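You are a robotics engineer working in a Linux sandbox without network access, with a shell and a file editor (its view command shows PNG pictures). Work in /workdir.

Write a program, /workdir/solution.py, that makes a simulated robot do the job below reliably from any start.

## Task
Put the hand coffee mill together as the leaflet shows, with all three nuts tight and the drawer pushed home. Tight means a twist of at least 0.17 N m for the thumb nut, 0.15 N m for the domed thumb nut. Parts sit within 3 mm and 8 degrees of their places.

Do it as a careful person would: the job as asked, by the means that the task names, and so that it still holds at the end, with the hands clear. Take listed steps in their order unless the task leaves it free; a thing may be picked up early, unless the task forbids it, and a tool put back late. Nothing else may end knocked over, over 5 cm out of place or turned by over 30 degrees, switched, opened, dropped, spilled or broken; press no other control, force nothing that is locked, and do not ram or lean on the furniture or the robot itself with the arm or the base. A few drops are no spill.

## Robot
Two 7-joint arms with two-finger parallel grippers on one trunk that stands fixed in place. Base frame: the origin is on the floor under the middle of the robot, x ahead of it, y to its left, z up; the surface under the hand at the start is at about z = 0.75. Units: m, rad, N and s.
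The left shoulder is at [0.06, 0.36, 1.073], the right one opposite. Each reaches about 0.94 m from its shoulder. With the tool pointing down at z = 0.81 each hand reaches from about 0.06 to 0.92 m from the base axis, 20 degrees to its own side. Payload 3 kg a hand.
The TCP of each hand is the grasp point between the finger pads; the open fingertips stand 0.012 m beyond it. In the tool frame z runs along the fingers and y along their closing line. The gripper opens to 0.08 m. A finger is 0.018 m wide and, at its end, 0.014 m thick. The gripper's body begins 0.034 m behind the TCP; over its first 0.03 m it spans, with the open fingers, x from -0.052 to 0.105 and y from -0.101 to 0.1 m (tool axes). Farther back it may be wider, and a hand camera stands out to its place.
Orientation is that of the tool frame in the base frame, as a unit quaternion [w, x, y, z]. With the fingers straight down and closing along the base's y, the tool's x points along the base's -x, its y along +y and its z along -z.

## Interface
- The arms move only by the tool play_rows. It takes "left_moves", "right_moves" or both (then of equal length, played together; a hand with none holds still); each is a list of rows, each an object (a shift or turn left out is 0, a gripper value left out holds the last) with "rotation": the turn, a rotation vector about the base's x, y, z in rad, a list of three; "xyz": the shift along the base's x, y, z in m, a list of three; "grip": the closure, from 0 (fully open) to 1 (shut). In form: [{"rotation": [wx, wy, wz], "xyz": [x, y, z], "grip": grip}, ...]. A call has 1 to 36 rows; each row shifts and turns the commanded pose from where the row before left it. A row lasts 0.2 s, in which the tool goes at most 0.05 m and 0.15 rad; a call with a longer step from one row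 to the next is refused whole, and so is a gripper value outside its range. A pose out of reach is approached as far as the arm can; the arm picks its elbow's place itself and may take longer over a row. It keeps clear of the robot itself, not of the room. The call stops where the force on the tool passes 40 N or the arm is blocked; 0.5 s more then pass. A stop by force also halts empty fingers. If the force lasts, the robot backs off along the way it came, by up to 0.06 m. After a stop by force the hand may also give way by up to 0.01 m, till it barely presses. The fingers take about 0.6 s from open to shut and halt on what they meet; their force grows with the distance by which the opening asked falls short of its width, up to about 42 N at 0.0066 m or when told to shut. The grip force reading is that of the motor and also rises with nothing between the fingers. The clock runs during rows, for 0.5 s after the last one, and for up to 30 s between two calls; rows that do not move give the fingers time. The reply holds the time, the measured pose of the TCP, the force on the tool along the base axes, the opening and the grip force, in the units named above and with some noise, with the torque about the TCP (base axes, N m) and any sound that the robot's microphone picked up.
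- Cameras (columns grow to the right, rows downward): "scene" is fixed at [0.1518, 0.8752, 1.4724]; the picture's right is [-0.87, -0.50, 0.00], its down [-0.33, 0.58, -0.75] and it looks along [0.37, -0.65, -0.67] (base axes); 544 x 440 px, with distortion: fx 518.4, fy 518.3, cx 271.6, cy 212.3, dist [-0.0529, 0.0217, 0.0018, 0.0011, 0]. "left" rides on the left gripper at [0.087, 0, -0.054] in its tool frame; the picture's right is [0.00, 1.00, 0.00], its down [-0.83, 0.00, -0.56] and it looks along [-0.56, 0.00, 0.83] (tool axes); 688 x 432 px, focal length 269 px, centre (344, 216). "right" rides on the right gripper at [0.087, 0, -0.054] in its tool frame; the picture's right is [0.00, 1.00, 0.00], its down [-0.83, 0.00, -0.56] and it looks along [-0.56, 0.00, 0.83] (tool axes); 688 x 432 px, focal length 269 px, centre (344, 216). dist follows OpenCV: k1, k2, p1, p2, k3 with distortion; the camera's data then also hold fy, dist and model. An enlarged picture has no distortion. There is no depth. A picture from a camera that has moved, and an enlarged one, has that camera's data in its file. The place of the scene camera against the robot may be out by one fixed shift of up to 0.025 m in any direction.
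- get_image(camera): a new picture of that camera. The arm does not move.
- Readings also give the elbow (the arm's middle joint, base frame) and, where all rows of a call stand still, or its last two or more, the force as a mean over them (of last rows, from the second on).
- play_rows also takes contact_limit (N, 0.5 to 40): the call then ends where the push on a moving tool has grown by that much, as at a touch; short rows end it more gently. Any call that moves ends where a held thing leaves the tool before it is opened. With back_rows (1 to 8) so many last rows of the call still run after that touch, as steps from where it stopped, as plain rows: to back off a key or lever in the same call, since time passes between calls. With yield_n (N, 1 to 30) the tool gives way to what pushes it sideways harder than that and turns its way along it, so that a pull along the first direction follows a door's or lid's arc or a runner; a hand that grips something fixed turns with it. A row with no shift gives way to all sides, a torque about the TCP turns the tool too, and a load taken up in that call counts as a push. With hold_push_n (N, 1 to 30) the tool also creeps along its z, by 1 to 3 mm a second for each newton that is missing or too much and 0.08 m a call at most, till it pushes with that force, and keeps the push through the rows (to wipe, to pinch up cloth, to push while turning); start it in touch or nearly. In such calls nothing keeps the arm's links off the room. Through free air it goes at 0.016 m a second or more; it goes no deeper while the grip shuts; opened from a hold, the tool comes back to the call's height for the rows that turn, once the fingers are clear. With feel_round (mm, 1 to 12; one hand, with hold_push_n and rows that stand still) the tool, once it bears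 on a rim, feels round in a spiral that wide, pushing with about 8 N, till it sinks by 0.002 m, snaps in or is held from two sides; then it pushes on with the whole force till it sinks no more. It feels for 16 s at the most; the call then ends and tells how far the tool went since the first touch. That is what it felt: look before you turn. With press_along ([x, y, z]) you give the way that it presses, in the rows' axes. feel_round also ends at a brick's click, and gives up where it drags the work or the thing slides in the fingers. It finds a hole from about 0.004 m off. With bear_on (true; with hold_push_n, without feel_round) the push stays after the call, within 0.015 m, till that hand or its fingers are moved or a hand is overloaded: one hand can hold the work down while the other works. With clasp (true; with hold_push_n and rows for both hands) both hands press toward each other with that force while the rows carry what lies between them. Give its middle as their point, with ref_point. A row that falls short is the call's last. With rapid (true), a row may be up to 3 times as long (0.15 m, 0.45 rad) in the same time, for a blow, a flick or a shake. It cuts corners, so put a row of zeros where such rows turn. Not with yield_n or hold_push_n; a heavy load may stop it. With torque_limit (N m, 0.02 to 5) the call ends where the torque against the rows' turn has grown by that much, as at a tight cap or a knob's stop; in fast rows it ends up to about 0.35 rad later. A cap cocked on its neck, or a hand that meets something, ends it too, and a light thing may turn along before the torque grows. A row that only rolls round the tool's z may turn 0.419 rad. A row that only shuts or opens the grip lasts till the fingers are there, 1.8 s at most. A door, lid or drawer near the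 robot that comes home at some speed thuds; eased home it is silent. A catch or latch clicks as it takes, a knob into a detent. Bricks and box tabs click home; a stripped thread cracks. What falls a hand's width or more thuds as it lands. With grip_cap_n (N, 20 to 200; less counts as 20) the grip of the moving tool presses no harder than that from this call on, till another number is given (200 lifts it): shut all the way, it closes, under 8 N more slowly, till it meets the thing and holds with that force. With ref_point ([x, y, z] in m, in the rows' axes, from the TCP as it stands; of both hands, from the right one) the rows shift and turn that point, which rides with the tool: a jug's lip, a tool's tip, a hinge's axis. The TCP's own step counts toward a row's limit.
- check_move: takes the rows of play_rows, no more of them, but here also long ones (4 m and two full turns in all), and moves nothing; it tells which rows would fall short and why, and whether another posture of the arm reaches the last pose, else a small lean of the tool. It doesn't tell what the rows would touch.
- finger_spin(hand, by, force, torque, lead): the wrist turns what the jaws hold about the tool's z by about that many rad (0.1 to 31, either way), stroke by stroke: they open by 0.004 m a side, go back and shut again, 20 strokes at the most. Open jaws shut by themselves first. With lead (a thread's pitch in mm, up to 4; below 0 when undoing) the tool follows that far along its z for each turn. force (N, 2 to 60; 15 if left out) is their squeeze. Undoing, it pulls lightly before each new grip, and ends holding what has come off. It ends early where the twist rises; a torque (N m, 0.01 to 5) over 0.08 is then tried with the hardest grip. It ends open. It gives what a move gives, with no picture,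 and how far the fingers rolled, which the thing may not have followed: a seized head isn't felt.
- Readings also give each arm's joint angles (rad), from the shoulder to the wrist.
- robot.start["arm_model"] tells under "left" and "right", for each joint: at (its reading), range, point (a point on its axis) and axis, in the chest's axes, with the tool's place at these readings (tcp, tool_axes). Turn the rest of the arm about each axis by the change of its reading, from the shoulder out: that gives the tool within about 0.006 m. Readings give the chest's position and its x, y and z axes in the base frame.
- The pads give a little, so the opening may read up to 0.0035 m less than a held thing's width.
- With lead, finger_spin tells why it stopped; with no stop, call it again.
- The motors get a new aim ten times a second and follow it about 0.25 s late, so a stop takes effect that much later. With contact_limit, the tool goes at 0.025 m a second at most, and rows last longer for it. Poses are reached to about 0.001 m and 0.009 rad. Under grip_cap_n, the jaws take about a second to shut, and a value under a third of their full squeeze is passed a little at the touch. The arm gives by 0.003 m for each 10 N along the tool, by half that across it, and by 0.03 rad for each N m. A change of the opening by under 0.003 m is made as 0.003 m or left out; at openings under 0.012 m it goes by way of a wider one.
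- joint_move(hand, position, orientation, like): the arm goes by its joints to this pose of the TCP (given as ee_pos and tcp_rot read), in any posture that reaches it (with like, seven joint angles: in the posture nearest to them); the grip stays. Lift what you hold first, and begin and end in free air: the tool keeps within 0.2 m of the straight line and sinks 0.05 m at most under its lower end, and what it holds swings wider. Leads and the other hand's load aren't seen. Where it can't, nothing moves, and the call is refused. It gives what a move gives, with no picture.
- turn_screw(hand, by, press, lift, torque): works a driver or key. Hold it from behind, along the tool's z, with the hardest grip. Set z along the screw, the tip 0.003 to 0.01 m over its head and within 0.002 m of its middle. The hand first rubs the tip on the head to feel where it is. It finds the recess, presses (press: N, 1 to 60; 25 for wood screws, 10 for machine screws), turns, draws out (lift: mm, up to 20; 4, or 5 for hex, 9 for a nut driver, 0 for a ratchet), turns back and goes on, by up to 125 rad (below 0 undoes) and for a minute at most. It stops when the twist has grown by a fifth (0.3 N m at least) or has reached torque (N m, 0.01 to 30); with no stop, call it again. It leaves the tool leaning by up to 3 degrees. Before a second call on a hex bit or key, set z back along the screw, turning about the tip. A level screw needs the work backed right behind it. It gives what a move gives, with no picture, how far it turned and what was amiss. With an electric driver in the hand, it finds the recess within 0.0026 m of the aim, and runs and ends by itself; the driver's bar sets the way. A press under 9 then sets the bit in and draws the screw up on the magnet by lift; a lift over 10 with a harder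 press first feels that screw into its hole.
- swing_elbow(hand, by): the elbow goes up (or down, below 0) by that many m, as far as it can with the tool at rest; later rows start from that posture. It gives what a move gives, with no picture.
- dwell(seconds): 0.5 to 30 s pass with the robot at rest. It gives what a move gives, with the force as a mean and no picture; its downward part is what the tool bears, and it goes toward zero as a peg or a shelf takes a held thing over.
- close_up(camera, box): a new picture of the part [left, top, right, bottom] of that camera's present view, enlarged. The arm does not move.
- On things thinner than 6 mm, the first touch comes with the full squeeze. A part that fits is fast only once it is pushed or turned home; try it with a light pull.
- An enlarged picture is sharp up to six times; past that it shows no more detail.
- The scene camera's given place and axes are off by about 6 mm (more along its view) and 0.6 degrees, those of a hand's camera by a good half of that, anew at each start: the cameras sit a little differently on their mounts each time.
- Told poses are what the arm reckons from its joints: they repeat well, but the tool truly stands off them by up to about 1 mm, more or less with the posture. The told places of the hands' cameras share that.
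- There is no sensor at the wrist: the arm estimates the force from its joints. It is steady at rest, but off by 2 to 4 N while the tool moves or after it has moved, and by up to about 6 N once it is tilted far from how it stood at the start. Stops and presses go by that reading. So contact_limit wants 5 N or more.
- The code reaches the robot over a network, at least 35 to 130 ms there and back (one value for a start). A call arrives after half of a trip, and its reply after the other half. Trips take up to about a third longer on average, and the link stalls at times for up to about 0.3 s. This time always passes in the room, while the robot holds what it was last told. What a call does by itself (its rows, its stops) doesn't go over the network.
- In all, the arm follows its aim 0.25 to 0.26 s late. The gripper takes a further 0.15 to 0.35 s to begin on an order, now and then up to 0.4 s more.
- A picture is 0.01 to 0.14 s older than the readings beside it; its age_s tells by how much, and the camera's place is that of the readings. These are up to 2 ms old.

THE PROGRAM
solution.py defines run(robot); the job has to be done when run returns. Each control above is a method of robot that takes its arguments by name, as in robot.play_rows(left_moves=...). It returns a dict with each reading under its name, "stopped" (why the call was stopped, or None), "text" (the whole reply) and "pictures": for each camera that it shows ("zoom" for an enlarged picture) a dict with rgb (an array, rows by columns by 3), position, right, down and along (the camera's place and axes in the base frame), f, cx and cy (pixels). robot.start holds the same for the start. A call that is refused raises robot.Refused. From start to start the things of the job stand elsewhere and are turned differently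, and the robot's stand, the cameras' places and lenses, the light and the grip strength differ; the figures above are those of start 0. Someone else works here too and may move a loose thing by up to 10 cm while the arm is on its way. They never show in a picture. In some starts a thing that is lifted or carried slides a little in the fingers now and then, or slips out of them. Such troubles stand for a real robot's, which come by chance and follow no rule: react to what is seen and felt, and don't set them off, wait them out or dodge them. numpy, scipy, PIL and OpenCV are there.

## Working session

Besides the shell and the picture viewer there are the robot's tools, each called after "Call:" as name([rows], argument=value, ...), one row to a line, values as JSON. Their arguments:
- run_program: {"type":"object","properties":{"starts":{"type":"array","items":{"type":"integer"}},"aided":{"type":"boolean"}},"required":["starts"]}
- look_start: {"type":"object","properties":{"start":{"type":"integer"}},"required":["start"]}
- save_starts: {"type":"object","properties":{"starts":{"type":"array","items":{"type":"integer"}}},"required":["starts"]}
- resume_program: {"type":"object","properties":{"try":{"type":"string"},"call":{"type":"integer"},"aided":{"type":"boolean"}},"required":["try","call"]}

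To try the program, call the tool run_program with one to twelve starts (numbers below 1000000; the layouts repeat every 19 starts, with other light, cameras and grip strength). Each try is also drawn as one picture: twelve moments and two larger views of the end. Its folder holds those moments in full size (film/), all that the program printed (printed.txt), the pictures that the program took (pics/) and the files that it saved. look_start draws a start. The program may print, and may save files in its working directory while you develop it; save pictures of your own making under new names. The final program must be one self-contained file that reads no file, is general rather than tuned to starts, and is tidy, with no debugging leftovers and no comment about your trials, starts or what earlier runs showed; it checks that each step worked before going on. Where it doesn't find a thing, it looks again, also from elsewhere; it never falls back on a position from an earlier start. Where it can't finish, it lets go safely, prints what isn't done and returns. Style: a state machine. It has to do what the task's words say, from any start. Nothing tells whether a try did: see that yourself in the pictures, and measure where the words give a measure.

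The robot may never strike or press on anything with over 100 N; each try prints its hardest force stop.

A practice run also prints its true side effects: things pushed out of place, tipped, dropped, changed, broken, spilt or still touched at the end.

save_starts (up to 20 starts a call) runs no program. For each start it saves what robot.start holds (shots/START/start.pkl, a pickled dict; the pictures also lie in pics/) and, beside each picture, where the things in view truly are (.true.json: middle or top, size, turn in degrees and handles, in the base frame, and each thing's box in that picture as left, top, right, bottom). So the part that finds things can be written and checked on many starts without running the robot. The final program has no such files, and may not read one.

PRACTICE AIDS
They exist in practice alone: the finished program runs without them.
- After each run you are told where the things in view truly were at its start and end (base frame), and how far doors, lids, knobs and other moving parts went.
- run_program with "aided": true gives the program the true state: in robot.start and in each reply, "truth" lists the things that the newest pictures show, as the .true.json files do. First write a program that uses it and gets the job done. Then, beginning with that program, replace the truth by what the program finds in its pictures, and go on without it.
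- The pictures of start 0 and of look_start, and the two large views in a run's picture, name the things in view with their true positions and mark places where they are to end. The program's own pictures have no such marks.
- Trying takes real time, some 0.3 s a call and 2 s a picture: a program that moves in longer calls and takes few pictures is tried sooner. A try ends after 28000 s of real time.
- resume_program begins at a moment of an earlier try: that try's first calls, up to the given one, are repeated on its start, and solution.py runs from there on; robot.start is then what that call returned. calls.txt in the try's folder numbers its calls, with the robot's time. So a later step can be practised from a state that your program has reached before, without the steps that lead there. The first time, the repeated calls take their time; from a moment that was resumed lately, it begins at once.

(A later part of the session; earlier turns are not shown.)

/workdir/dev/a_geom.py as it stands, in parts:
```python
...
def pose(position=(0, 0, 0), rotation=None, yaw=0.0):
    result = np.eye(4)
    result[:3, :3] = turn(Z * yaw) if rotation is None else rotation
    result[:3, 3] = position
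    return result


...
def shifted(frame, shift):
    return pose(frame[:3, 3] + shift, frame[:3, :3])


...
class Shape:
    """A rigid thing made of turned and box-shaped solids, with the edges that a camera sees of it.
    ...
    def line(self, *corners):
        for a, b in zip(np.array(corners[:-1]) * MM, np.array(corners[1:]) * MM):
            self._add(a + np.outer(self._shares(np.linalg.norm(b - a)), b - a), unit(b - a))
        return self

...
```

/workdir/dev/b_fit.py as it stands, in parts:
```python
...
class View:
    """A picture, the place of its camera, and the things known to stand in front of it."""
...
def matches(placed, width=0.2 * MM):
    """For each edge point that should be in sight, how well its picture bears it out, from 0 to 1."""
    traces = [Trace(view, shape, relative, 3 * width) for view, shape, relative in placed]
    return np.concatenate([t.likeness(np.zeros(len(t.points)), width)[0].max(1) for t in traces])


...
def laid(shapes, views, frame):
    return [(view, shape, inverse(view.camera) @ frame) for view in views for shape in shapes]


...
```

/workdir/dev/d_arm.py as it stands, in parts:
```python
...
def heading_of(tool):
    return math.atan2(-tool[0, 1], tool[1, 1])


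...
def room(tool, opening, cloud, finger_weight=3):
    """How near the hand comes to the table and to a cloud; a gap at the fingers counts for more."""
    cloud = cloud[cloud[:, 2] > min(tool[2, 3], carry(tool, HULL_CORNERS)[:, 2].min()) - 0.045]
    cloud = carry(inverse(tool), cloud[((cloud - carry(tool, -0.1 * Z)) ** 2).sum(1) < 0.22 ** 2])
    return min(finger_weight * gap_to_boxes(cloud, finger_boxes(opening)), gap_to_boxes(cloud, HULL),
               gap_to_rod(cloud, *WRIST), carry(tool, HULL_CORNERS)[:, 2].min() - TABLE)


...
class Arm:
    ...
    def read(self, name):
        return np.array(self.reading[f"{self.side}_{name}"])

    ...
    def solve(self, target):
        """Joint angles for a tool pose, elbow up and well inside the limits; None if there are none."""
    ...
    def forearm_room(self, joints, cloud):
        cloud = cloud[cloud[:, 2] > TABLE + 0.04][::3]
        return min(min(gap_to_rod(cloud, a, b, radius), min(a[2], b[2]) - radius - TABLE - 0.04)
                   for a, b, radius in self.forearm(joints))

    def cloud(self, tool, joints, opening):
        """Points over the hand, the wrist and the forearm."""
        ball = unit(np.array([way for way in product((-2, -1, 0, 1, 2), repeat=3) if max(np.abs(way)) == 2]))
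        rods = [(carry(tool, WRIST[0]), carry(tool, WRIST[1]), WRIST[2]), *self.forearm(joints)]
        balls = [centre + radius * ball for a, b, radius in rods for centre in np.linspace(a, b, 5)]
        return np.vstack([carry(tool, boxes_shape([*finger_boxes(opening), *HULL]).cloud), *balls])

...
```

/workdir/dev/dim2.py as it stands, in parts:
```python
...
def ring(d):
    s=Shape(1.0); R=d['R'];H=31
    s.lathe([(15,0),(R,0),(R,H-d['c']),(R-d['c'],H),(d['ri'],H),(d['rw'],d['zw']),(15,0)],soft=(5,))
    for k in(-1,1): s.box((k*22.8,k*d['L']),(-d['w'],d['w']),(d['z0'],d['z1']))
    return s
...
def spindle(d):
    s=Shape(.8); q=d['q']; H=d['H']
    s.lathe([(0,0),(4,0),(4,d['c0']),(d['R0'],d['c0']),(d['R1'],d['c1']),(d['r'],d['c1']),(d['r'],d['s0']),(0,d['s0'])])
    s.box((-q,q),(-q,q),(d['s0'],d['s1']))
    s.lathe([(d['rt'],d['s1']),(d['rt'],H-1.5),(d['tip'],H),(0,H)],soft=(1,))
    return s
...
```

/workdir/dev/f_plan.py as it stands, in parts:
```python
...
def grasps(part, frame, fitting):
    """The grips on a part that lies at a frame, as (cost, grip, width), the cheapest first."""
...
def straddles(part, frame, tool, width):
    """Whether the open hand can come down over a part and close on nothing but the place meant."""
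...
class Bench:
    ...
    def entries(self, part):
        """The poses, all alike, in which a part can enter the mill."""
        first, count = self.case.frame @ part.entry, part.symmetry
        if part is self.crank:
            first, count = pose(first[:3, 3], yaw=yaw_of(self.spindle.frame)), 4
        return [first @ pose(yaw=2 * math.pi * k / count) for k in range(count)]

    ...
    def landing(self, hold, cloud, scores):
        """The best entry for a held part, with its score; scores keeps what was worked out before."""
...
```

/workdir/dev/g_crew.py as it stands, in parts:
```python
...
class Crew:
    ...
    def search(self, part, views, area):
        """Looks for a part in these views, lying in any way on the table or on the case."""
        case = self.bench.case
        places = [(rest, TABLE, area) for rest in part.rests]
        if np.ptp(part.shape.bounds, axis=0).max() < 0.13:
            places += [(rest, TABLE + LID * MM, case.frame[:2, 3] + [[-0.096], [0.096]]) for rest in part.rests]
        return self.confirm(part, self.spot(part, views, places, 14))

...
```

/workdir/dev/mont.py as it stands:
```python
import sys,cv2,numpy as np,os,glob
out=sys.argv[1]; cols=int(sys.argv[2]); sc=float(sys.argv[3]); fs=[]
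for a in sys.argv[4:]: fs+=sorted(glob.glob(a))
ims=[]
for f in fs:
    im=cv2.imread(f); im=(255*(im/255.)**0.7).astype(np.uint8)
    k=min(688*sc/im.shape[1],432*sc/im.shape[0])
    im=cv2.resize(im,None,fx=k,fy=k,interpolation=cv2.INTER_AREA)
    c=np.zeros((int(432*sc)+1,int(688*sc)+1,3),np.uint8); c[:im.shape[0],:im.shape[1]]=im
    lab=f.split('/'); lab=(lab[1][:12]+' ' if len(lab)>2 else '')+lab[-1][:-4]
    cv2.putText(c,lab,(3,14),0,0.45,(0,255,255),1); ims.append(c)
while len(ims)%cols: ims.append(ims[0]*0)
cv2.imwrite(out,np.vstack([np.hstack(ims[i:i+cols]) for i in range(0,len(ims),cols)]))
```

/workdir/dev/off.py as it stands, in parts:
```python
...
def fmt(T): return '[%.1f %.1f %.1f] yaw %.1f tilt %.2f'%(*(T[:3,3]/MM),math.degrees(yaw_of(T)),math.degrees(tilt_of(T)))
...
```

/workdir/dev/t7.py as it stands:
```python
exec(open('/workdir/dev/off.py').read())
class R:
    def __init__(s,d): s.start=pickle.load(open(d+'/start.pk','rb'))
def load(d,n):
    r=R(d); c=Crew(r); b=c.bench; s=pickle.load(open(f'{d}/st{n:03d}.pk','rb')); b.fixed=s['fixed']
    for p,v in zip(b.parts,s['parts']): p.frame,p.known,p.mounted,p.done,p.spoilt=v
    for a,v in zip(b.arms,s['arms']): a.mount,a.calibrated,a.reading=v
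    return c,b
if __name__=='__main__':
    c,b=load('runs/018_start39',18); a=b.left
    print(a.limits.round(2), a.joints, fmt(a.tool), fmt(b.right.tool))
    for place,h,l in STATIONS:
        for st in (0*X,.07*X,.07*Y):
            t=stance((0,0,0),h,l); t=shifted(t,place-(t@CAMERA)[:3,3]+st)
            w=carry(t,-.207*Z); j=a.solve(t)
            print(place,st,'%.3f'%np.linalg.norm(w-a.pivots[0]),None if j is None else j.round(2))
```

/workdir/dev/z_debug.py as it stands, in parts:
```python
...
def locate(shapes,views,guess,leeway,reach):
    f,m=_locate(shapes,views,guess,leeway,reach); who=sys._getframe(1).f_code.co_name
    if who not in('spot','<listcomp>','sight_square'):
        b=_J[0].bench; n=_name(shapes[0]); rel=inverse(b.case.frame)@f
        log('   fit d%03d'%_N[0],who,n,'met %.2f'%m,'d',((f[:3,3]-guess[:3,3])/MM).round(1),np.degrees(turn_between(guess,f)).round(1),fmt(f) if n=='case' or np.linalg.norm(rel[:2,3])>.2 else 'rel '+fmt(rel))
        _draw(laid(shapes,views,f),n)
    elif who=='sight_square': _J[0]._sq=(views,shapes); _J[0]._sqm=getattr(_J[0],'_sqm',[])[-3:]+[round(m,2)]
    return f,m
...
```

```bash
cd /workdir; cat > dev/t15.py <<'E'
__name__='x'
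exec(open('/workdir/dev/t7.py').read())
for n in (168,180):
  c,b=load('runs/020_start40',n); p=b.ring; a=b.left
  if n==168: p.known=True
  print(fmt(p.frame),fmt(b.spindle.frame)); cloud=b.cloud(p); sc={}
  for cost,grip,width in grasps(p,p.frame,True):
    h=Hold(a,p,grip,width); t=p.frame@grip
    lean=math.atan2(t[2,0],-t[2,2])
    if lean>.5:
        out=[]
        for e in b.entries(p):
            T=e@grip; j=a.solve(T)
            if j is not None: out.append('H%.2f r%.1f %.1f %.1f sp %.1f f %.0f'%(heading_of(T),room(T,width+TO_LET_GO,cloud)/MM,room(shifted(T,Z*.111),width,cloud)/MM,room(shifted(T,Z*RISE),width,cloud)/MM,room(T,width+TO_LET_GO,b.spindle.cloud)/MM,a.forearm_room(j,cloud)/MM))
        print('h%.2f lean %.2f'%(heading_of(t),lean),straddles(p,p.frame,t,width),b.landing(h,cloud,sc)[0],out)
E
OMP_NUM_THREADS=1 python3 dev/t15.py | grep -v "lean 0.55"
```

```text
[606.1 407.5 749.8] yaw 14.8 tilt 0.02 [658.7 205.5 806.2] yaw -80.5 tilt 0.50
h-1.31 lean 0.80 True None ['H1.74 r2.9 30.0 6.6 sp 4.9 f 115', 'H-1.40 r2.9 30.0 5.2 sp 3.6 f 115']
h-1.05 lean 0.80 True None ['H2.00 r2.1 30.0 6.3 sp 5.4 f 116', 'H-1.14 r2.1 30.0 4.1 sp 3.4 f 113']
h-0.79 lean 0.80 True None ['H-0.88 r2.2 30.0 3.4 sp 2.9 f 111']
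h-0.53 lean 0.80 True None ['H-0.62 r2.9 30.0 3.0 sp 2.9 f 109']
h-0.26 lean 0.80 True None ['H-0.35 r2.2 30.0 3.0 sp 2.6 f 108']
h-0.00 lean 0.80 True None ['H-0.09 r2.2 30.0 3.5 sp 2.8 f 109']
h0.26 lean 0.80 True None ['H0.17 r2.7 30.0 4.3 sp 2.7 f 109']
h0.52 lean 0.80 True None ['H0.43 r2.2 30.0 3.8 sp 3.1 f 110']
h0.78 lean 0.80 True None ['H-2.45 r0.1 30.0 5.9 sp 5.3 f 120', 'H0.69 r0.1 30.0 3.7 sp 3.3 f 111']
h1.04 lean 0.80 True None ['H-2.19 r2.0 30.0 5.3 sp 5.0 f 120', 'H0.95 r2.0 30.0 3.9 sp 3.8 f 113']
h1.31 lean 0.80 True None ['H-1.93 r0.1 30.0 5.0 sp 4.4 f 119', 'H1.22 r0.1 30.0 4.5 sp 4.0 f 114']
h1.57 lean 0.80 True None ['H-1.66 r2.1 30.0 5.0 sp 4.2 f 117', 'H1.48 r2.1 30.0 5.4 sp 4.6 f 115']
h1.83 lean 0.80 True None ['H-1.40 r2.9 30.0 5.2 sp 3.6 f 115', 'H1.74 r2.9 30.0 6.6 sp 4.9 f 115']
h2.09 lean 0.80 True None ['H-1.14 r2.2 30.0 4.1 sp 3.4 f 113', 'H2.00 r2.2 30.0 6.3 sp 5.4 f 116']
h2.35 lean 0.80 True None ['H-0.88 r2.2 30.0 3.3 sp 2.9 f 111']
h2.62 lean 0.80 True None ['H-0.62 r2.8 30.0 3.0 sp 2.8 f 109']
h2.88 lean 0.80 True None ['H-0.35 r2.2 30.0 3.0 sp 2.6 f 108']
h3.14 lean 0.80 True None ['H-0.09 r2.2 30.0 3.4 sp 2.7 f 108']
h-2.88 lean 0.80 True None ['H0.17 r2.7 30.0 4.2 sp 2.7 f 109']
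h-2.62 lean 0.80 True None ['H0.43 r2.2 30.0 3.8 sp 3.1 f 110']
h-2.36 lean 0.80 True None ['H0.69 r0.1 30.0 3.6 sp 3.2 f 111', 'H-2.45 r0.1 30.0 5.8 sp 5.2 f 120']
h-2.10 lean 0.80 True None ['H0.95 r2.0 30.0 3.9 sp 3.8 f 113', 'H-2.19 r2.0 30.0 5.3 sp 5.0 f 120']
h-1.84 lean 0.80 True None ['H1.22 r0.1 30.0 4.5 sp 4.0 f 114', 'H-1.93 r0.1 30.0 5.0 sp 4.4 f 119']
h-1.57 lean 0.80 True None ['H1.48 r2.2 30.0 5.4 sp 4.6 f 115', 'H-1.66 r2.2 30.0 5.0 sp 4.1 f 117']
[606.1 407.4 750.3] yaw 117.7 tilt 0.56 [658.7 205.5 806.2] yaw -80.5 tilt 0.50
h0.48 lean 0.80 True None ['H1.74 r2.4 30.0 6.9 sp 5.2 f 116', 'H-1.40 r2.4 30.0 5.5 sp 3.9 f 116']
h0.74 lean 0.80 True None ['H2.00 r2.2 30.0 6.5 sp 5.7 f 116', 'H-1.14 r2.2 30.0 4.3 sp 3.6 f 114']
h1.01 lean 0.80 True 0.008942635137521918 ['H-0.88 r3.0 30.0 3.5 sp 3.0 f 112']
h1.27 lean 0.80 True None ['H-0.62 r2.9 30.0 3.0 sp 2.9 f 109']
h1.53 lean 0.80 True None ['H-0.35 r1.4 30.0 2.9 sp 2.5 f 108']
h1.79 lean 0.80 True None ['H-0.09 r1.6 30.0 3.2 sp 2.5 f 108']
h2.05 lean 0.80 True None ['H0.17 r2.4 30.0 3.9 sp 2.4 f 109']
h2.32 lean 0.80 True None ['H0.43 r2.2 30.0 3.4 sp 2.7 f 110']
h2.58 lean 0.80 True None ['H-2.45 r0.7 30.0 5.4 sp 4.8 f 120', 'H0.69 r0.7 30.0 3.3 sp 2.8 f 111']
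h2.84 lean 0.80 True None ['H-2.19 r2.6 30.0 4.8 sp 4.5 f 120', 'H0.95 r2.6 30.0 3.5 sp 3.3 f 112']
h3.10 lean 0.80 True None ['H-1.93 r0.7 30.0 4.5 sp 4.0 f 118', 'H1.22 r0.7 30.0 4.1 sp 3.6 f 113']
h-2.92 lean 0.80 True None ['H-1.66 r2.3 30.0 4.6 sp 3.7 f 117', 'H1.48 r2.3 30.0 5.1 sp 4.2 f 114']
h-2.66 lean 0.80 True None ['H-1.40 r2.5 30.0 4.9 sp 3.2 f 115', 'H1.74 r2.5 30.0 6.3 sp 4.5 f 115']
h-2.40 lean 0.80 True None ['H-1.14 r1.6 30.0 3.9 sp 3.1 f 113', 'H2.00 r1.6 30.0 6.0 sp 5.2 f 116']
h-2.13 lean 0.80 True None ['H-0.88 r1.4 30.0 3.2 sp 2.8 f 111']
h-1.87 lean 0.80 True None ['H-0.62 r2.9 30.0 3.0 sp 2.9 f 109']
h-1.61 lean 0.80 True None ['H-0.35 r2.7 30.0 3.1 sp 2.7 f 108']
h-1.35 lean 0.80 True None ['H-0.09 r2.1 30.0 3.7 sp 3.0 f 109']
h-1.09 lean 0.80 True None ['H0.17 r2.4 30.0 4.5 sp 3.0 f 110']
h-0.83 lean 0.80 True None ['H0.43 r2.0 30.0 4.1 sp 3.5 f 111']
h-0.56 lean 0.80 True None ['H0.69 r-0.6 30.0 4.1 sp 3.7 f 112', 'H-2.45 r-0.6 30.0 6.3 sp 5.7 f 120']
h-0.30 lean 0.80 True None ['H0.95 r1.3 30.0 4.4 sp 4.3 f 113', 'H-2.19 r1.3 30.0 5.7 sp 5.5 f 120']
h-0.04 lean 0.80 True None ['H1.22 r-0.6 30.0 4.9 sp 4.5 f 114', 'H-1.93 r-0.6 30.0 5.4 sp 4.9 f 119']
h0.22 lean 0.80 True None ['H1.48 r2.0 30.0 5.8 sp 5.0 f 115', 'H-1.66 r2.0 30.0 5.4 sp 4.6 f 117']
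```

```bash
cd /workdir; ls runs/020_start40/pics | head -8; ls runs/020_start40/pics | wc -l; cat runs/020_start40/pics/$(ls runs/020_start40/pics | grep json | sed -n 40p); cat dev/sv.py; for s in 42 44; do echo == $s; awk '/TIGHTEN/{exit} {print}' runs/020_start$s/log.txt | sed -e 's/ q \[.*//' -e 's/stopped in row.*asked.*/touch/' | grep -B7 -A7 "SETBACK" | cut -c1-170; done
```

```text
000_left.json
000_left.png
000_right.json
000_right.png
000_scene.json
000_scene.png
005_left.json
005_left.png
1094
{"position": [0.4397, 0.5854, 0.8311], "right": [1.0, 0.0007, 0.0039], "down": [-0.0016, -0.8287, 0.5597], "along": [0.0036, -0.5597, -0.8287], "f": 762.0, "cx": 353.9, "cy": -95.4, "age_s": 0.044}import pickle,glob,cv2,numpy as np
def load(s):
    f=sorted(glob.glob(f'/workdir/runs/*_start{s}/survey.pk'))[-1]
    out,t0=pickle.load(open(f,'rb'))
    for d in out: d['rgb']=cv2.imdecode(d['rgb'],1)
    T={}
    for t in t0+[t for d in out for t in d.get('truth',[])]: T[(t['name'],tuple(t['centre']))]=t
    return out,list(T.values())
== 42
  68.7 c46 GRASP case
 106.2 c48    fit d000 sight case met 0.82 d [ 0.1 -0.2  0.4] [ 0.1  0.  -0.1] [694.5 293.2 749.7] y56.6 t0.1
 108.8 c50    feel short -0.3 F [1.9, -1.1, 1.1] side [ 0.3 -0.8 -0.3]
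 112.8 c54    grip 49.7
 113.6 c56    fit d001 sight case met 0.82 d [-1.4  0.3  0.5] [ 0.2 -0.1  0.2] [694.7 294.1 754.3] y56.7 t0.6
 113.6 c56 CARRY case
 116.6 c57    call play_rows 3.0s stopped in row 11 (left hand): the held thing left the tool; the commanded pose is now the measured one 
 116.6 c57   SETBACK the part slipped out of the fingers
 116.6 c57 RECOVER case
 116.6 c57 PLAN case
 116.6 c57 FIND case
 138.1 c69    spot case 0.39 [669.0 297.6 749.5] y5.0 t0.1 | 0.32 [669.0 297.6 749.4] y95.1 t0.1 | 0.13 [670.8 276.5 750.2] y94.9 t0.1 tint [[0.25, -0.07], [0.4, -0.1]]
 138.1 c69    calib left [ 4.91  1.45 -8.05] [-0.0064 -0.0018  0.0018] met 0.64 [668.9 297.3 750.0] y5.1 t0.0
 138.1 c69    orient [668.9 297.3 750.0] y5.1 t0.0 tops [0.64, 0.54] fronts [65, -10, 19, 13]
 161.8 c78    calib left [ 4.4   2.37 -7.91] [-0.0036 -0.0007  0.0018] met 0.65 [669.1 297.2 749.3] y5.1 t0.0
--
 238.5 c145 GRASP ring burr
 242.6 c147    call swing_elbow 1.0s None 
 242.6 c148    fit d018 sight ring met 0.77 d [ 0.2 -0.   0.2] [-0. -0.  0.] [620.1 580.5 749.7] y19.3 t0.0
 245.2 c150    feel short -0.2 F [2.5, 2.3, 0.6] side [ 0.  -0.6 -0.1]
 248.5 c153    grip 45.4
 249.5 c155    fit d019 sight ring met 0.33 d [-0.1 -1.4 -0.8] [-0.5  1.2  1.1] [620.3 579.4 769.0] y20.5 t1.2
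 249.5 c155    fit d020 sight ring met 0.34 d [-0.  -2.9 -6.4] [ 1.  -1.   1.3] [620.3 578.0 763.4] y20.8 t1.6
 249.5 c155   SETBACK the ring burr does not sit in the fingers as it should
 249.5 c155 RECOVER ring burr
 249.5 c155 CARRY ring burr
 250.3 c156    call play_rows 0.8s stopped in row 1 (left hand): the held thing left the tool; the commanded pose is now the measured one 
 250.3 c156   SETBACK the part slipped out of the fingers
 250.3 c156 RECOVER ring burr
 250.3 c156 PLAN ring burr
 250.3 c156 FIND ring burr
 259.7 c160    spot ring burr 0.37 [629.0 590.8 750.4] y10.5 t0.0 | 0.33 [628.9 590.8 750.4] y170.5 t0.0 | 0.24 [628.9 590.8 781.5] y-169.5 t180.0 tint [[-0.02, 0.19], [-
 273.3 c164    fit d021 examine ring met 0.73 d [ 0.6 -0.2 -1.4] [-0.1 -0.1 -0. ] [629.6 590.6 749.0] y10.5 t0.1
 273.3 c164 PLAN ring burr
 273.3 c164   move left ring burr at [629.6 590.6 749.0] y10.5 t0.1 h-0.6>-1.0 lean 0.80>0.80 fit cpu 0.4
== 44
 215.3 c136    call swing_elbow 1.2s None 
 215.3 c137    fit d027 sight hopper met 0.82 d [0.3 1.  0.9] [-0.2  0.   0. ] [658.5 596.0 751.0] y120.3 t0.3
 217.7 c139    feel short -0.7 F [-0.2, -0.8, 0.6] side [ 0.1 -0.3 -0.7]
 221.3 c143    grip 21.8
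 222.3 c145    fit d028 sight hopper met 0.75 d [1.3 0.2 0.2] [-0.1 -0.   0. ] [659.1 596.1 771.4] y120.3 t0.3
 222.3 c145 CARRY hopper
 224.0 c146    call play_rows 1.7s stopped in row 5 (left hand): the held thing left the tool; the commanded pose is now the measured one 
 224.0 c146   SETBACK the part slipped out of the fingers
 224.0 c146 RECOVER hopper
 224.0 c146 PLAN hopper
 224.0 c146 FIND hopper
 232.3 c150    spot hopper 0.43 [655.8 568.7 750.4] y115.0 t0.1 | 0.09 [658.5 562.2 802.9] y-65.8 t156.0 | 0.09 [653.8 569.1 803.1] y-65.0 t179.9 tint [[0.47, -0.71], [0.
 248.3 c154    fit d029 examine hopper met 0.68 d [0.1 0.4 0.7] [-0.2  0.2 -0. ] [655.9 569.1 751.1] y115.0 t0.3
 248.3 c154 PLAN hopper
 248.3 c154   move left hopper at [655.9 569.1 751.1] y115.0 t0.3 h0.4>-0.6 lean 0.00>-0.00 fit cpu 1.7
--
 317.6 c238    fit d058 sight_case case met 0.92 d [0.2 0.1 0. ] [ 0.  0. -0.] [637.8 260.2 750.0] y-170.5 t0.0
 321.2 c242    call play_rows 1.1s touch
 321.2 c242    feel short 10.0 F [1.1, -1.2, 1.1] side [ 0.5 -0.1 10. ]
 322.1 c244    fit d059 sight first met 0.82 d [ 0.3  0.1 -0.1] [0. 0. 0.] rel [57.4 57.3 108.9] y15.3 t0.3
 322.1 c245    fit d060 sight_case case met 0.91 d [-0.3 -0.2  0. ] [ 0. -0. -0.] [637.5 260.1 750.0] y-170.5 t0.0
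 325.7 c249    call play_rows 1.1s touch
 325.7 c249    feel short 10.0 F [0.5, -0.9, -0.6] side [ 0.5  0.2 10. ]
 326.5 c250   SETBACK the first thumb nut will not go in
 326.5 c250 RECOVER first thumb nut
 327.2 c251 CARRY first thumb nut
 330.4 c252 SET_DOWN first thumb nut
 330.4 c253    fit d061 sight first met 0.80 d [-0.  -0.2  0.2] [0.1 0.  0. ] [440.2 -79.7 763.5] y-155.5 t0.2
 334.2 c257    call play_rows 1.4s touch
 334.2 c257    feel short 3.3 F [0.8, -0.6, -0.1] side [ 0.1 -0.3  3.3]
 335.2 c258    grip 33.7
```

```bash
cd /workdir; awk '/TIGHTEN/{exit} {print}' runs/020_start44/log.txt | sed -e 's/ q \[.*//' -e 's/stopped in row.*asked.*/touch/' | awk '$1>275' | grep -v "call play" | cut -c1-170; python3 dev/mont.py /tmp/m.png 3 0.8 runs/020_start42/d018_ring0.jpg runs/020_start42/d019_ring0.jpg runs/020_start44/d059_first0.jpg runs/020_start44/d060_case0.jpg  runs/020_start40/d030_ring0.jpg runs/020_start40/d035_ring0.jpg
```

```text
 275.1 c183    feel short -0.3 F [-0.6, -0.5, -1.8] side [-0.6 -0.6 -0.3]
 275.1 c184    fit d041 sight hopper met 0.75 d [ 0.4 -0.1 -0.2] [ 0.1 -0.1 -0.1] rel [1.8 2.9 107.5] y-135.4 t0.2
 275.1 c185    fit d042 sight_case case met 0.84 d [ 0.1 -0.   1.2] [-0.  0. -0.] [637.7 262.0 751.2] y-170.6 t0.0
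 276.1 c187    fit d043 sight hopper met 0.75 d [-0.  -0.  -0.1] [-0.   0.1  0.1] rel [-0.3 -0.9 109.4] y-134.9 t0.3
 276.1 c188    fit d044 sight_case case met 0.87 d [ 0.4 -0.1  1.2] [-0.  0. -0.] [638.2 261.9 751.2] y-170.6 t0.0
 280.2 c192    feel short 1.3 F [0.3, -1.1, 0.5] side [0.6 0.5 1.3]
 281.4 c193    grip 30.7
 283.7 c195 CHECK hopper
 283.7 c196    fit d045 sight_case case met 0.87 d [-0.5  0.   1. ] [-0.  0.  0.] [637.7 261.9 751.0] y-170.6 t0.0
 283.7 c197    fit d046 sight hopper met 0.79 d [ 0.1  0.1 -0.1] [ 0.3 -0.1 -0.2] rel [-0.5 -0.2 87.2] y-134.9 t0.1
 283.7 c197 PLAN hopper
 283.7 c197   move left first thumb nut at [593.2 107.0 751.5] y0.0 t0.0 h1.0>-1.7 lean 0.00>0.00 fit cpu 0.2
 283.7 c197 GRASP first thumb nut
 287.5 c199    fit d047 sight first met 0.82 d [ 0.1  1.6 -0.4] [-0.  0.  0.] rel [68.9 144.0 0.0] y170.6 t0.0
 290.0 c201    feel short -0.7 F [0.6, -0.5, 0.5] side [ 0.8  0.3 -0.7]
 293.4 c205    grip 23.7
 294.4 c207    fit d048 sight first met 0.81 d [ 1.  -0.9  0. ] [-0.6  0.2  0. ] rel [68.9 144.8 21.2] y170.6 t0.6
 294.4 c207 CARRY first thumb nut
 300.1 c208 SEAT first thumb nut
 300.1 c209    fit d049 sight first met 0.84 d [ 1.8 -0.   0.8] [-0.2 -0.2 -0. ] rel [56.0 58.1 109.2] y15.1 t0.3
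 300.1 c210    fit d050 sight_case case met 0.92 d [-0.  -1.5  0.1] [0. 0. 0.] [637.7 260.4 750.1] y-170.5 t0.0
 303.6 c214    feel short 9.6 F [1.0, -1.1, -0.1] side [0.4 0.3 9.7]
 304.4 c216    fit d051 sight first met 0.84 d [-0.3 -0.1  0.7] [ 0.2 -0.1  0. ] rel [58.7 58.2 109.3] y14.8 t0.4
 304.4 c217    fit d052 sight_case case met 0.90 d [-0.1  0.1  0. ] [-0. -0.  0.] [637.6 260.4 750.0] y-170.5 t0.0
 308.0 c221    feel short 10.2 F [1.4, -0.6, 0.5] side [ 0.1  0.  10.2]
 308.8 c223    fit d053 sight first met 0.83 d [ 0.3  0.6 -0.2] [ 1.6 -0.  -0. ] rel [57.8 57.7 108.8] y14.9 t1.5
 308.8 c224    fit d054 sight_case case met 0.91 d [ 0.1 -0.   0. ] [ 0.  0. -0.] [637.8 260.4 750.0] y-170.5 t0.0
 312.4 c228    feel short 9.9 F [0.7, 0.5, 1.9] side [ 0.2 -0.3  9.9]
 313.1 c230    fit d055 sight first met 0.83 d [0.  0.1 0.6] [ 0.2 -0.   0. ] rel [57.7 57.6 109.4] y15.1 t0.5
 313.1 c231    fit d056 sight_case case met 0.92 d [-0.1 -0.3  0.1] [-0.  0.  0.] [637.6 260.1 750.1] y-170.5 t0.0
 316.8 c235    feel short 10.4 F [-0.3, -1.0, 1.6] side [ 0.6  0.2 10.4]
 317.6 c237    fit d057 sight first met 0.82 d [-0.3 -0.3 -0.3] [ 0.  0. -0.] rel [59.3 58.4 108.7] y15.0 t0.3
 317.6 c238    fit d058 sight_case case met 0.92 d [0.2 0.1 0. ] [ 0.  0. -0.] [637.8 260.2 750.0] y-170.5 t0.0
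 321.2 c242    feel short 10.0 F [1.1, -1.2, 1.1] side [ 0.5 -0.1 10. ]
 322.1 c244    fit d059 sight first met 0.82 d [ 0.3  0.1 -0.1] [0. 0. 0.] rel [57.4 57.3 108.9] y15.3 t0.3
 322.1 c245    fit d060 sight_case case met 0.91 d [-0.3 -0.2  0. ] [ 0. -0. -0.] [637.5 260.1 750.0] y-170.5 t0.0
 325.7 c249    feel short 10.0 F [0.5, -0.9, -0.6] side [ 0.5  0.2 10. ]
 326.5 c250   SETBACK the first thumb nut will not go in
 326.5 c250 RECOVER first thumb nut
 327.2 c251 CARRY first thumb nut
 330.4 c252 SET_DOWN first thumb nut
 330.4 c253    fit d061 sight first met 0.80 d [-0.  -0.2  0.2] [0.1 0.  0. ] [440.2 -79.7 763.5] y-155.5 t0.2
 334.2 c257    feel short 3.3 F [0.8, -0.6, -0.1] side [ 0.1 -0.3  3.3]
 335.2 c258    grip 33.7
 336.3 c260    fit d062 sight first met 0.81 d [ 0.1 -0.5  1.7] [-0. -0. -0.] [439.9 -80.5 751.7] y-155.5 t0.0
 336.3 c260 PLAN first thumb nut
 336.3 c260   move left first thumb nut at [439.9 -80.5 751.7] y-155.5 t0.0 h-1.7>-1.7 lean -0.00>0.00 fit cpu 0.2
 336.3 c260 GRASP first thumb nut
 338.1 c262    fit d063 sight first met 0.82 d [-0.2  0.2  0. ] [ 0. -0.  0.] [439.7 -80.3 751.8] y-155.5 t0.0
 340.6 c264    feel short 0.2 F [-0.5, 0.1, 0.1] side [ 0.6 -0.3  0.2]
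 344.0 c268    grip 23.7
 345.0 c270    fit d064 sight first met 0.84 d [ 1.2 -0.   0.2] [ 0.3 -1.  -0. ] [440.9 -80.2 772.5] y-155.5 t1.0
 345.0 c270 CARRY first thumb nut
 348.3 c271 SEAT first thumb nut
 348.3 c272    fit d065 sight first met 0.84 d [ 0.2 -0.   0.2] [ 0. -0.  0.] rel [57.6 58.0 109.0] y14.8 t0.3
 348.3 c273    fit d066 sight_case case met 0.90 d [ 0.4  0.5 -0. ] [0.  0.  0.1] [638.0 260.6 750.0] y-170.5 t0.0
 351.9 c277    feel short 10.1 F [0.0, -0.3, -0.2] side [-0.  -0.3 10.1]
 352.6 c279    fit d067 sight first met 0.84 d [-0.3  0.2  0.3] [0.3 0.1 0. ] rel [58.1 56.7 108.9] y15.0 t0.4
 352.6 c280    fit d068 sight_case case met 0.92 d [-0.2 -0.2 -0. ] [ 0.  -0.  -0.1] [637.7 260.4 750.0] y-170.5 t0.0
 356.3 c284    feel short 10.1 F [0.3, -2.0, 1.4] side [ 0.3 -0.4 10.1]
 357.1 c286    fit d069 sight first met 0.84 d [0.2 0.1 0.1] [ 0.2  0.2 -0. ] rel [58.1 57.6 109.0] y15.1 t0.9
 357.1 c287    fit d070 sight_case case met 0.91 d [ 0.1 -0.1  0. ] [0. 0. 0.] [637.8 260.3 750.0] y-170.5 t0.0
 360.7 c291    feel short 10.1 F [0.5, -1.7, 0.2] side [ 0.5 -0.8 10.1]
 361.5 c293    fit d071 sight first met 0.85 d [ 0.1 -0.2  0.2] [0.4 0.2 0. ] rel [57.5 58.2 109.1] y15.0 t0.3
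 361.5 c294    fit d072 sight_case case met 0.91 d [0.  0.  0.1] [-0.  0.  0.] [637.8 260.3 750.1] y-170.5 t0.0
 365.1 c298    feel short 9.8 F [-0.3, -1.4, 0.9] side [0.4 0.4 9.8]
 365.9 c300    fit d073 sight first met 0.84 d [-0.   0.4  0. ] [0.8 0.2 0. ] rel [59.1 57.8 109.0] y15.0 t0.9
 365.9 c301    fit d074 sight_case case met 0.91 d [ 0.1 -0.1  0.1] [-0.  0. -0.] [637.9 260.2 750.1] y-170.5 t0.0
 369.8 c305    feel short 1.9 F [1.5, 0.1, 0.7] side [0.3 0.8 1.8]
 371.0 c306    grip 33.7
 372.7 c308 CHECK first thumb nut
 372.7 c309    fit d075 sight_case case met 0.93 d [-0.5 -0.4 -0.1] [ 0.  -0.   0.1] [637.4 259.8 749.9] y-170.4 t0.0
 372.7 c310    fit d076 sight first met 0.82 d [0.  0.2 0.1] [0.1 0.1 0. ] rel [57.4 56.5 99.0] y15.0 t0.2
 372.7 c310 PLAN first thumb nut
```

View /tmp/m.png

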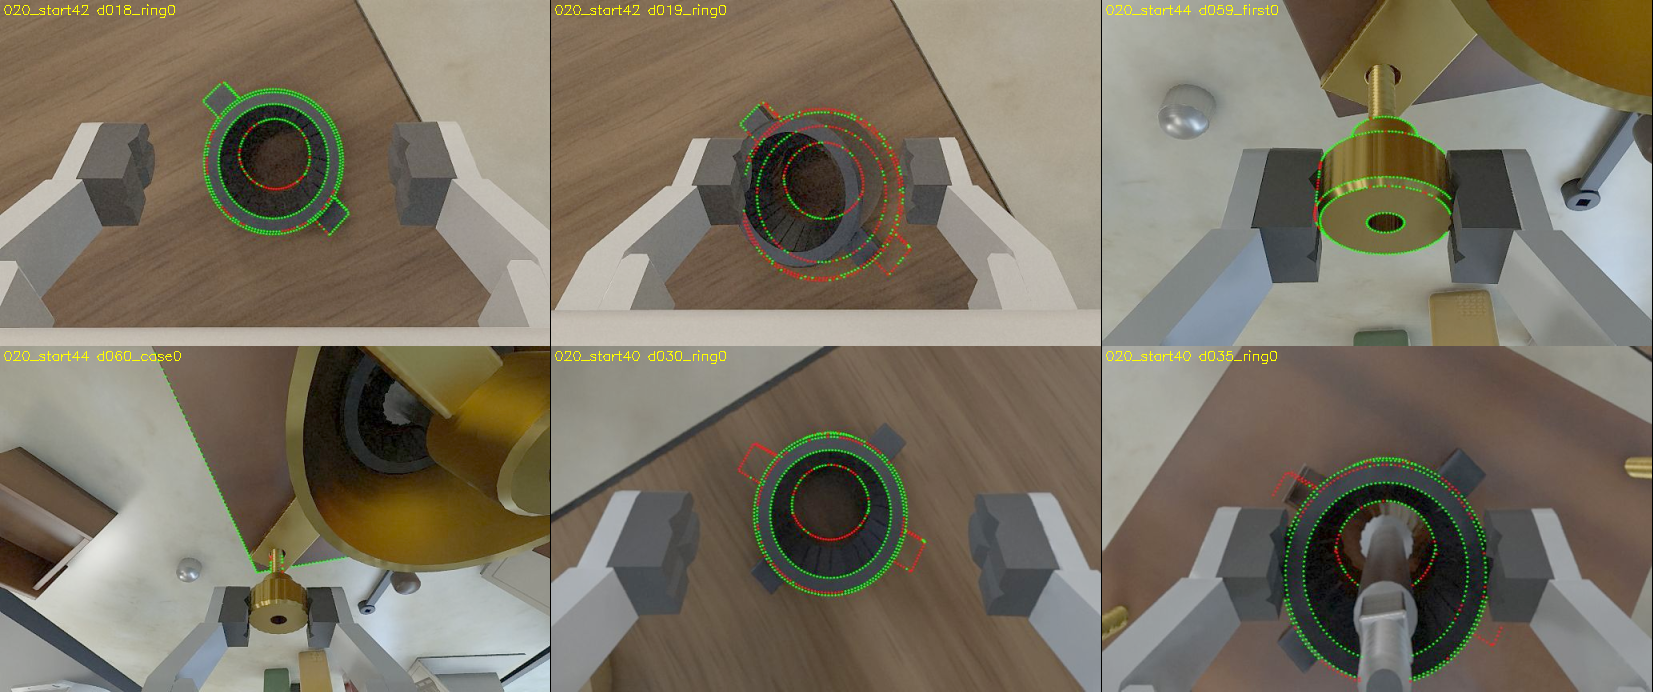

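```bash
cd /workdir; cat > dev/t15.py <<'E'
__name__='x'
exec(open('/workdir/dev/t7.py').read())
import json,glob,re
def view(d,n,a):
    f=glob.glob(f'{d}/pics/{n:03d}_*.png')[0]; p=json.load(open(f[:-3]+'json')); p['rgb']=cv2.imread(f)[:,:,::-1]
    return View(p,a.mount)
for s in range(39,45):
    d=f'runs/020_start{s}'; c,b=load(d,sorted(int(x[-6:-3]) for x in glob.glob(d+'/st???.pk'))[1]); k=0
    for l in open(d+'/log.txt'):
        m=re.search(r'c(\d+) +fit d\d+ (\w+) ring met (\S+) .*\] \[.*\] \[(\S+) (\S+) (\S+)\] y(\S+) t(\S+)',l)
        if m and 'rel' not in l and k<5 and float(m[8])<3:
            k+=1; v=view(d,int(m[1]),b.left); F=pose(np.array([float(m[i]) for i in (4,5,6)])*MM,yaw=math.radians(float(m[7])))
            F=locate([b.ring.shape],[v],F,ANYHOW,4*MM)[0]; t0=time.time()
            sc=np.array([matches(laid([b.ring.shape],[v],F@pose(yaw=j*math.pi/36)),0.5*MM).mean() for j in range(36)])
            j=sc.argmax(); rest=np.delete(sc,[(j+i)%36 for i in range(-3,4)])
            print(s,m[1],m[2],m[3],'best',j*5,'%.3f next %.3f mean %.3f'%(sc[j],rest.max(),rest.mean()),'nb %.3f %.3f'%(sc[j-1],sc[(j+1)%36]),'%.2fs'%(time.time()-t0))
E
OMP_NUM_THREADS=1 python3 dev/t15.py
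```

```text
Traceback (most recent call last):
  File "/workdir/dev/t15.py", line 8, in <module>
    d=f'runs/020_start{s}'; c,b=load(d,sorted(int(x[-6:-3]) for x in glob.glob(d+'/st???.pk'))[1]); k=0
                                       ~~~~~~^^^^^^^^^^^^^^^^^^^^^^^^^^^^^^^^^^^^^^^^^^^^^^^^^
  File "/workdir/dev/t15.py", line 8, in <genexpr>
    d=f'runs/020_start{s}'; c,b=load(d,sorted(int(x[-6:-3]) for x in glob.glob(d+'/st???.pk'))[1]); k=0
                                              ~~~^^^^^^^^^^
ValueError: invalid literal for int() with base 10: 'art'
```

```bash
cd /workdir; sed -i "s#/st???.pk#/st[0-9][0-9][0-9].pk#" dev/t15.py; OMP_NUM_THREADS=1 python3 dev/t15.py
```

```text
Traceback (most recent call last):
  File "/workdir/dev/t15.py", line 12, in <module>
    k+=1; v=view(d,int(m[1]),b.left); F=pose(np.array([float(m[i]) for i in (4,5,6)])*MM,yaw=math.radians(float(m[7])))
            ~~~~^^^^^^^^^^^^^^^^^^^^
  File "/workdir/dev/t15.py", line 5, in view
    f=glob.glob(f'{d}/pics/{n:03d}_*.png')[0]; p=json.load(open(f[:-3]+'json')); p['rgb']=cv2.imread(f)[:,:,::-1]
      ~~~~~~~~~~~~~~~~~~~~~~~~~~~~~~~~~~~~^^^
IndexError: list index out of range
```

```bash
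cd /workdir; ls runs/020_start39/pics | grep png | sed -n '1,60p' | tr '\n' ' '; grep -m5 "ring" runs/020_start39/log.txt | cut -c1-150; grep -c close_up runs/020_start39/calls.txt
```

```text
000_left.png 000_right.png 000_scene.png 005_left.png 007_left.png 010_left.png 012_left.png 014_left.png 017_left.png 019_left.png 022_left.png 024_left.png 027_left.png 029_left.png 031_left.png 034_left.png 036_left.png 038_left.png 041_left.png 043_left.png 045_left.png 049_zoom.png 051_zoom.png 054_zoom.png 056_zoom.png 059_zoom.png 068_zoom.png 070_zoom.png 078_zoom.png 081_zoom.png 090_zoom.png 092_zoom.png 093_zoom.png 099_zoom.png 100_zoom.png 1014_zoom.png 1015_zoom.png 1018_zoom.png 1019_zoom.png 1048_zoom.png 1049_zoom.png 1075_zoom.png 1076_zoom.png 109_zoom.png 1103_zoom.png 1104_zoom.png 110_zoom.png 1127_zoom.png 1128_zoom.png 112_zoom.png 1155_zoom.png 1156_zoom.png 1182_zoom.png 1183_zoom.png 1207_zoom.png 1208_zoom.png 121_zoom.png 1234_zoom.png 1235_zoom.png 124_zoom.png   68.6 c47    spot ring burr 0.39 [506.0 415.2 749.7] y16.2 t0.0 | 0.31 [506.0 415.2 749.8] y122.4 t0.0 | 0.30 [505.9 415.1 749.8] y60.7 t0.0 tint [[0
 142.9 c94   move left ring burr at [506.0 415.2 749.7] y16.2 t0.0 h-0.5>2.5 lean 0.80>0.80 fit cpu 0.2
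 142.9 c94 GRASP ring burr
 149.4 c96    fit d012 sight ring met 0.70 d [ 0.1 -0.   0.3] [-0.  -0.   0.1] [506.1 415.2 750.0] y16.3 t0.1
 157.4 c104    fit d013 sight ring met 0.71 d [0.8 0.6 0. ] [-0.6 -0.1 -0.1] [506.3 415.4 769.8] y16.2 t0.6
259
```

```bash
cd /workdir; python3 - <<'E'
p='dev/t15.py'; s=open(p).read()
s=s.replace("    f=glob.glob(f'{d}/pics/{n:03d}_*.png')[0];","    C=[int(l.split()[0]) for l in open(d+'/calls.txt') if l.split()[-1] in('close_up','get_image')]; P=sorted(glob.glob(d+'/pics/*.png'),key=lambda f:int(f.split('/')[-1].split('_')[0]))[3:]\n    f=P[C.index(n)];")
open(p,'w').write(s)
E
OMP_NUM_THREADS=1 python3 dev/t15.py
```

```text
39 96 sight 0.70 best 0 0.760 next 0.678 mean 0.666 nb 0.689 0.691 0.15s
39 104 sight 0.71 best 0 0.783 next 0.719 mean 0.702 nb 0.721 0.728 0.16s
40 180 examine 0.53 best 75 0.770 next 0.764 mean 0.744 nb 0.761 0.770 0.15s
40 182 sight 0.58 best 75 0.725 next 0.665 mean 0.650 nb 0.661 0.660 0.13s
40 190 sight 0.57 best 75 0.720 next 0.674 mean 0.653 nb 0.656 0.659 0.16s
40 242 sight 0.62 best 125 0.720 next 0.715 mean 0.694 nb 0.719 0.705 0.17s
40 249 sight 0.59 best 75 0.704 next 0.663 mean 0.647 nb 0.668 0.668 0.15s
42 138 sight 0.86 best 0 0.834 next 0.807 mean 0.788 nb 0.792 0.794 0.15s
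42 145 sight 0.82 best 0 0.848 next 0.787 mean 0.771 nb 0.800 0.792 0.16s
42 148 sight 0.77 best 0 0.831 next 0.773 mean 0.759 nb 0.776 0.767 0.14s
42 155 sight 0.33 best 0 0.463 next 0.451 mean 0.441 nb 0.443 0.446 0.15s
42 155 sight 0.34 best 0 0.478 next 0.466 mean 0.450 nb 0.464 0.450 0.13s
43 95 sight 0.72 best 0 0.787 next 0.723 mean 0.709 nb 0.719 0.730 0.12s
43 103 sight 0.74 best 0 0.812 next 0.764 mean 0.741 nb 0.756 0.755 0.14s
44 104 examine 0.62 best 0 0.851 next 0.775 mean 0.755 nb 0.796 0.793 0.14s
44 106 sight 0.77 best 0 0.819 next 0.751 mean 0.735 nb 0.745 0.744 0.12s
44 114 sight 0.79 best 0 0.839 next 0.778 mean 0.755 nb 0.770 0.772 0.13s
```

```bash
cd /workdir; python3 - <<'E'
p='dev/t15.py'; s=open(p).read()
s=s.replace("sc=np.array([matches(laid([b.ring.shape],[v],F@pose(yaw=j*math.pi/36)),0.5*MM).mean() for j in range(36)])","v.screens=[(b.ring.shape,F)] if 0 else []; sc=np.array([(matches(laid([E],[v],F@pose(yaw=j*math.pi/72)),0.3*MM)-0.3).sum() for j in range(72)])")
s=s.replace("(j+i)%36 for i in range(-3,4)","(j+i)%72 for i in range(-6,7)").replace("j*5","j*2.5").replace("(j+1)%36","(j+1)%72")
s=s.replace("for s in range(39","E=Shape(1.0)\nfor side in (-1,1): E.line(*[(side*x,y,20) for x,y in ((24.5,5),(32.5,5),(32.5,-5),(24.5,-5))])\nfor s in range(39")
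open(p,'w').write(s)
E
OMP_NUM_THREADS=1 python3 dev/t15.py
```

```text
Traceback (most recent call last):
  File "/workdir/dev/t15.py", line 17, in <module>
    v.screens=[(b.ring.shape,F)] if 0 else []; sc=np.array([(matches(laid([E],[v],F@pose(yaw=j*math.pi/72)),0.3*MM)-0.3).sum() for j in range(72)])
                                                             ~~~~~~~^^^^^^^^^^^^^^^^^^^^^^^^^^^^^^^^^^^^^^^^^^^^^^^
  File "b_fit", line 159, in matches
  File "b_fit", line 87, in __init__
  File "a_geom", line 219, in edges
  File "a_geom", line 181, in hides
  File "a_geom", line 177, in bounds
  File "a_geom", line 173, in cloud
ValueError: need at least one array to concatenate
```

```bash
cd /workdir; sed -i "s/^for side in (-1,1): E.line.*/for side in (-1,1): E.box((side*22.8,side*32.5),(-5,5),(16,20))/" dev/t15.py; OMP_NUM_THREADS=1 python3 dev/t15.py;  sed -i "s/if 0 else/if 1 else/" dev/t15.py; OMP_NUM_THREADS=1 python3 dev/t15.py
```

```text
39 96 sight 0.70 best 0.0 45.534 next -0.854 mean -13.875 nb 3.966 -2.657 0.07s
39 104 sight 0.71 best 0.0 37.556 next 0.068 mean -8.352 nb 4.165 5.173 0.08s
40 180 examine 0.53 best 77.5 38.825 next 3.075 mean -10.055 nb -0.792 -1.511 0.07s
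40 182 sight 0.58 best 75.0 25.439 next -9.870 mean -18.089 nb -7.965 -7.447 0.07s
40 190 sight 0.57 best 75.0 18.391 next -1.493 mean -11.795 nb -9.947 -10.301 0.08s
40 242 sight 0.62 best 72.5 26.238 next -1.336 mean -12.369 nb -3.902 -6.072 0.08s
40 249 sight 0.59 best 72.5 10.816 next -15.573 mean -21.979 nb 1.241 9.236 0.07s
42 138 sight 0.86 best 0.0 36.399 next 22.558 mean 9.882 nb 10.312 19.558 0.08s
42 145 sight 0.82 best 0.0 51.983 next 19.990 mean 3.918 nb 11.028 9.501 0.07s
42 148 sight 0.77 best 0.0 37.815 next 6.897 mean -2.339 nb 2.736 0.383 0.07s
42 155 sight 0.33 best 147.5 10.383 next 10.230 mean 3.458 nb 7.206 8.811 0.07s
42 155 sight 0.34 best 62.5 23.366 next 14.721 mean 1.283 nb 11.550 17.303 0.08s
43 95 sight 0.72 best 0.0 39.682 next -1.908 mean -9.080 nb 3.928 2.940 0.07s
43 103 sight 0.74 best 0.0 34.925 next 2.936 mean -4.585 nb 4.494 0.162 0.07s
44 104 examine 0.62 best 0.0 36.500 next -5.790 mean -15.416 nb 9.849 -1.846 0.08s
44 106 sight 0.77 best 0.0 40.176 next 5.524 mean -13.149 nb -1.916 2.294 0.07s
44 114 sight 0.79 best 0.0 41.532 next 10.275 mean -8.772 nb 2.020 1.629 0.07s
39 96 sight 0.70 best 0.0 42.426 next -2.225 mean -10.014 nb 3.752 1.481 0.08s
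39 104 sight 0.71 best 0.0 34.857 next -1.748 mean -7.924 nb 4.664 5.076 0.08s
40 180 examine 0.53 best 77.5 43.313 next 2.010 mean -7.009 nb 4.034 1.255 0.08s
40 182 sight 0.58 best 75.0 27.603 next -4.739 mean -10.499 nb -4.975 -4.814 0.08s
40 190 sight 0.57 best 75.0 25.320 next -1.721 mean -8.782 nb -1.674 -5.499 0.08s
40 242 sight 0.62 best 72.5 24.565 next -2.235 mean -10.289 nb -0.755 -5.751 0.08s
40 249 sight 0.59 best 72.5 12.399 next -8.224 mean -12.462 nb 4.846 8.958 0.08s
42 138 sight 0.86 best 0.0 33.166 next 8.148 mean 2.698 nb 4.771 11.208 0.09s
42 145 sight 0.82 best 0.0 48.250 next 7.243 mean 0.387 nb 9.732 5.906 0.09s
42 148 sight 0.77 best 0.0 35.975 next 3.741 mean -3.890 nb 3.333 3.334 0.08s
42 155 sight 0.33 best 0.0 9.140 next 3.558 mean -2.369 nb 3.434 5.867 0.08s
42 155 sight 0.34 best 0.0 11.245 next 8.724 mean -1.668 nb 0.638 3.639 0.08s
43 95 sight 0.72 best 0.0 36.592 next -2.204 mean -6.708 nb 4.285 3.711 0.08s
43 103 sight 0.74 best 0.0 35.412 next -1.242 mean -5.472 nb 5.055 3.469 0.09s
44 104 examine 0.62 best 0.0 37.969 next 0.536 mean -12.138 nb 11.010 9.453 0.09s
44 106 sight 0.77 best 0.0 37.140 next 1.210 mean -9.716 nb -1.637 0.533 0.09s
44 114 sight 0.79 best 0.0 39.044 next 2.734 mean -8.398 nb 2.437 3.835 0.08s
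```

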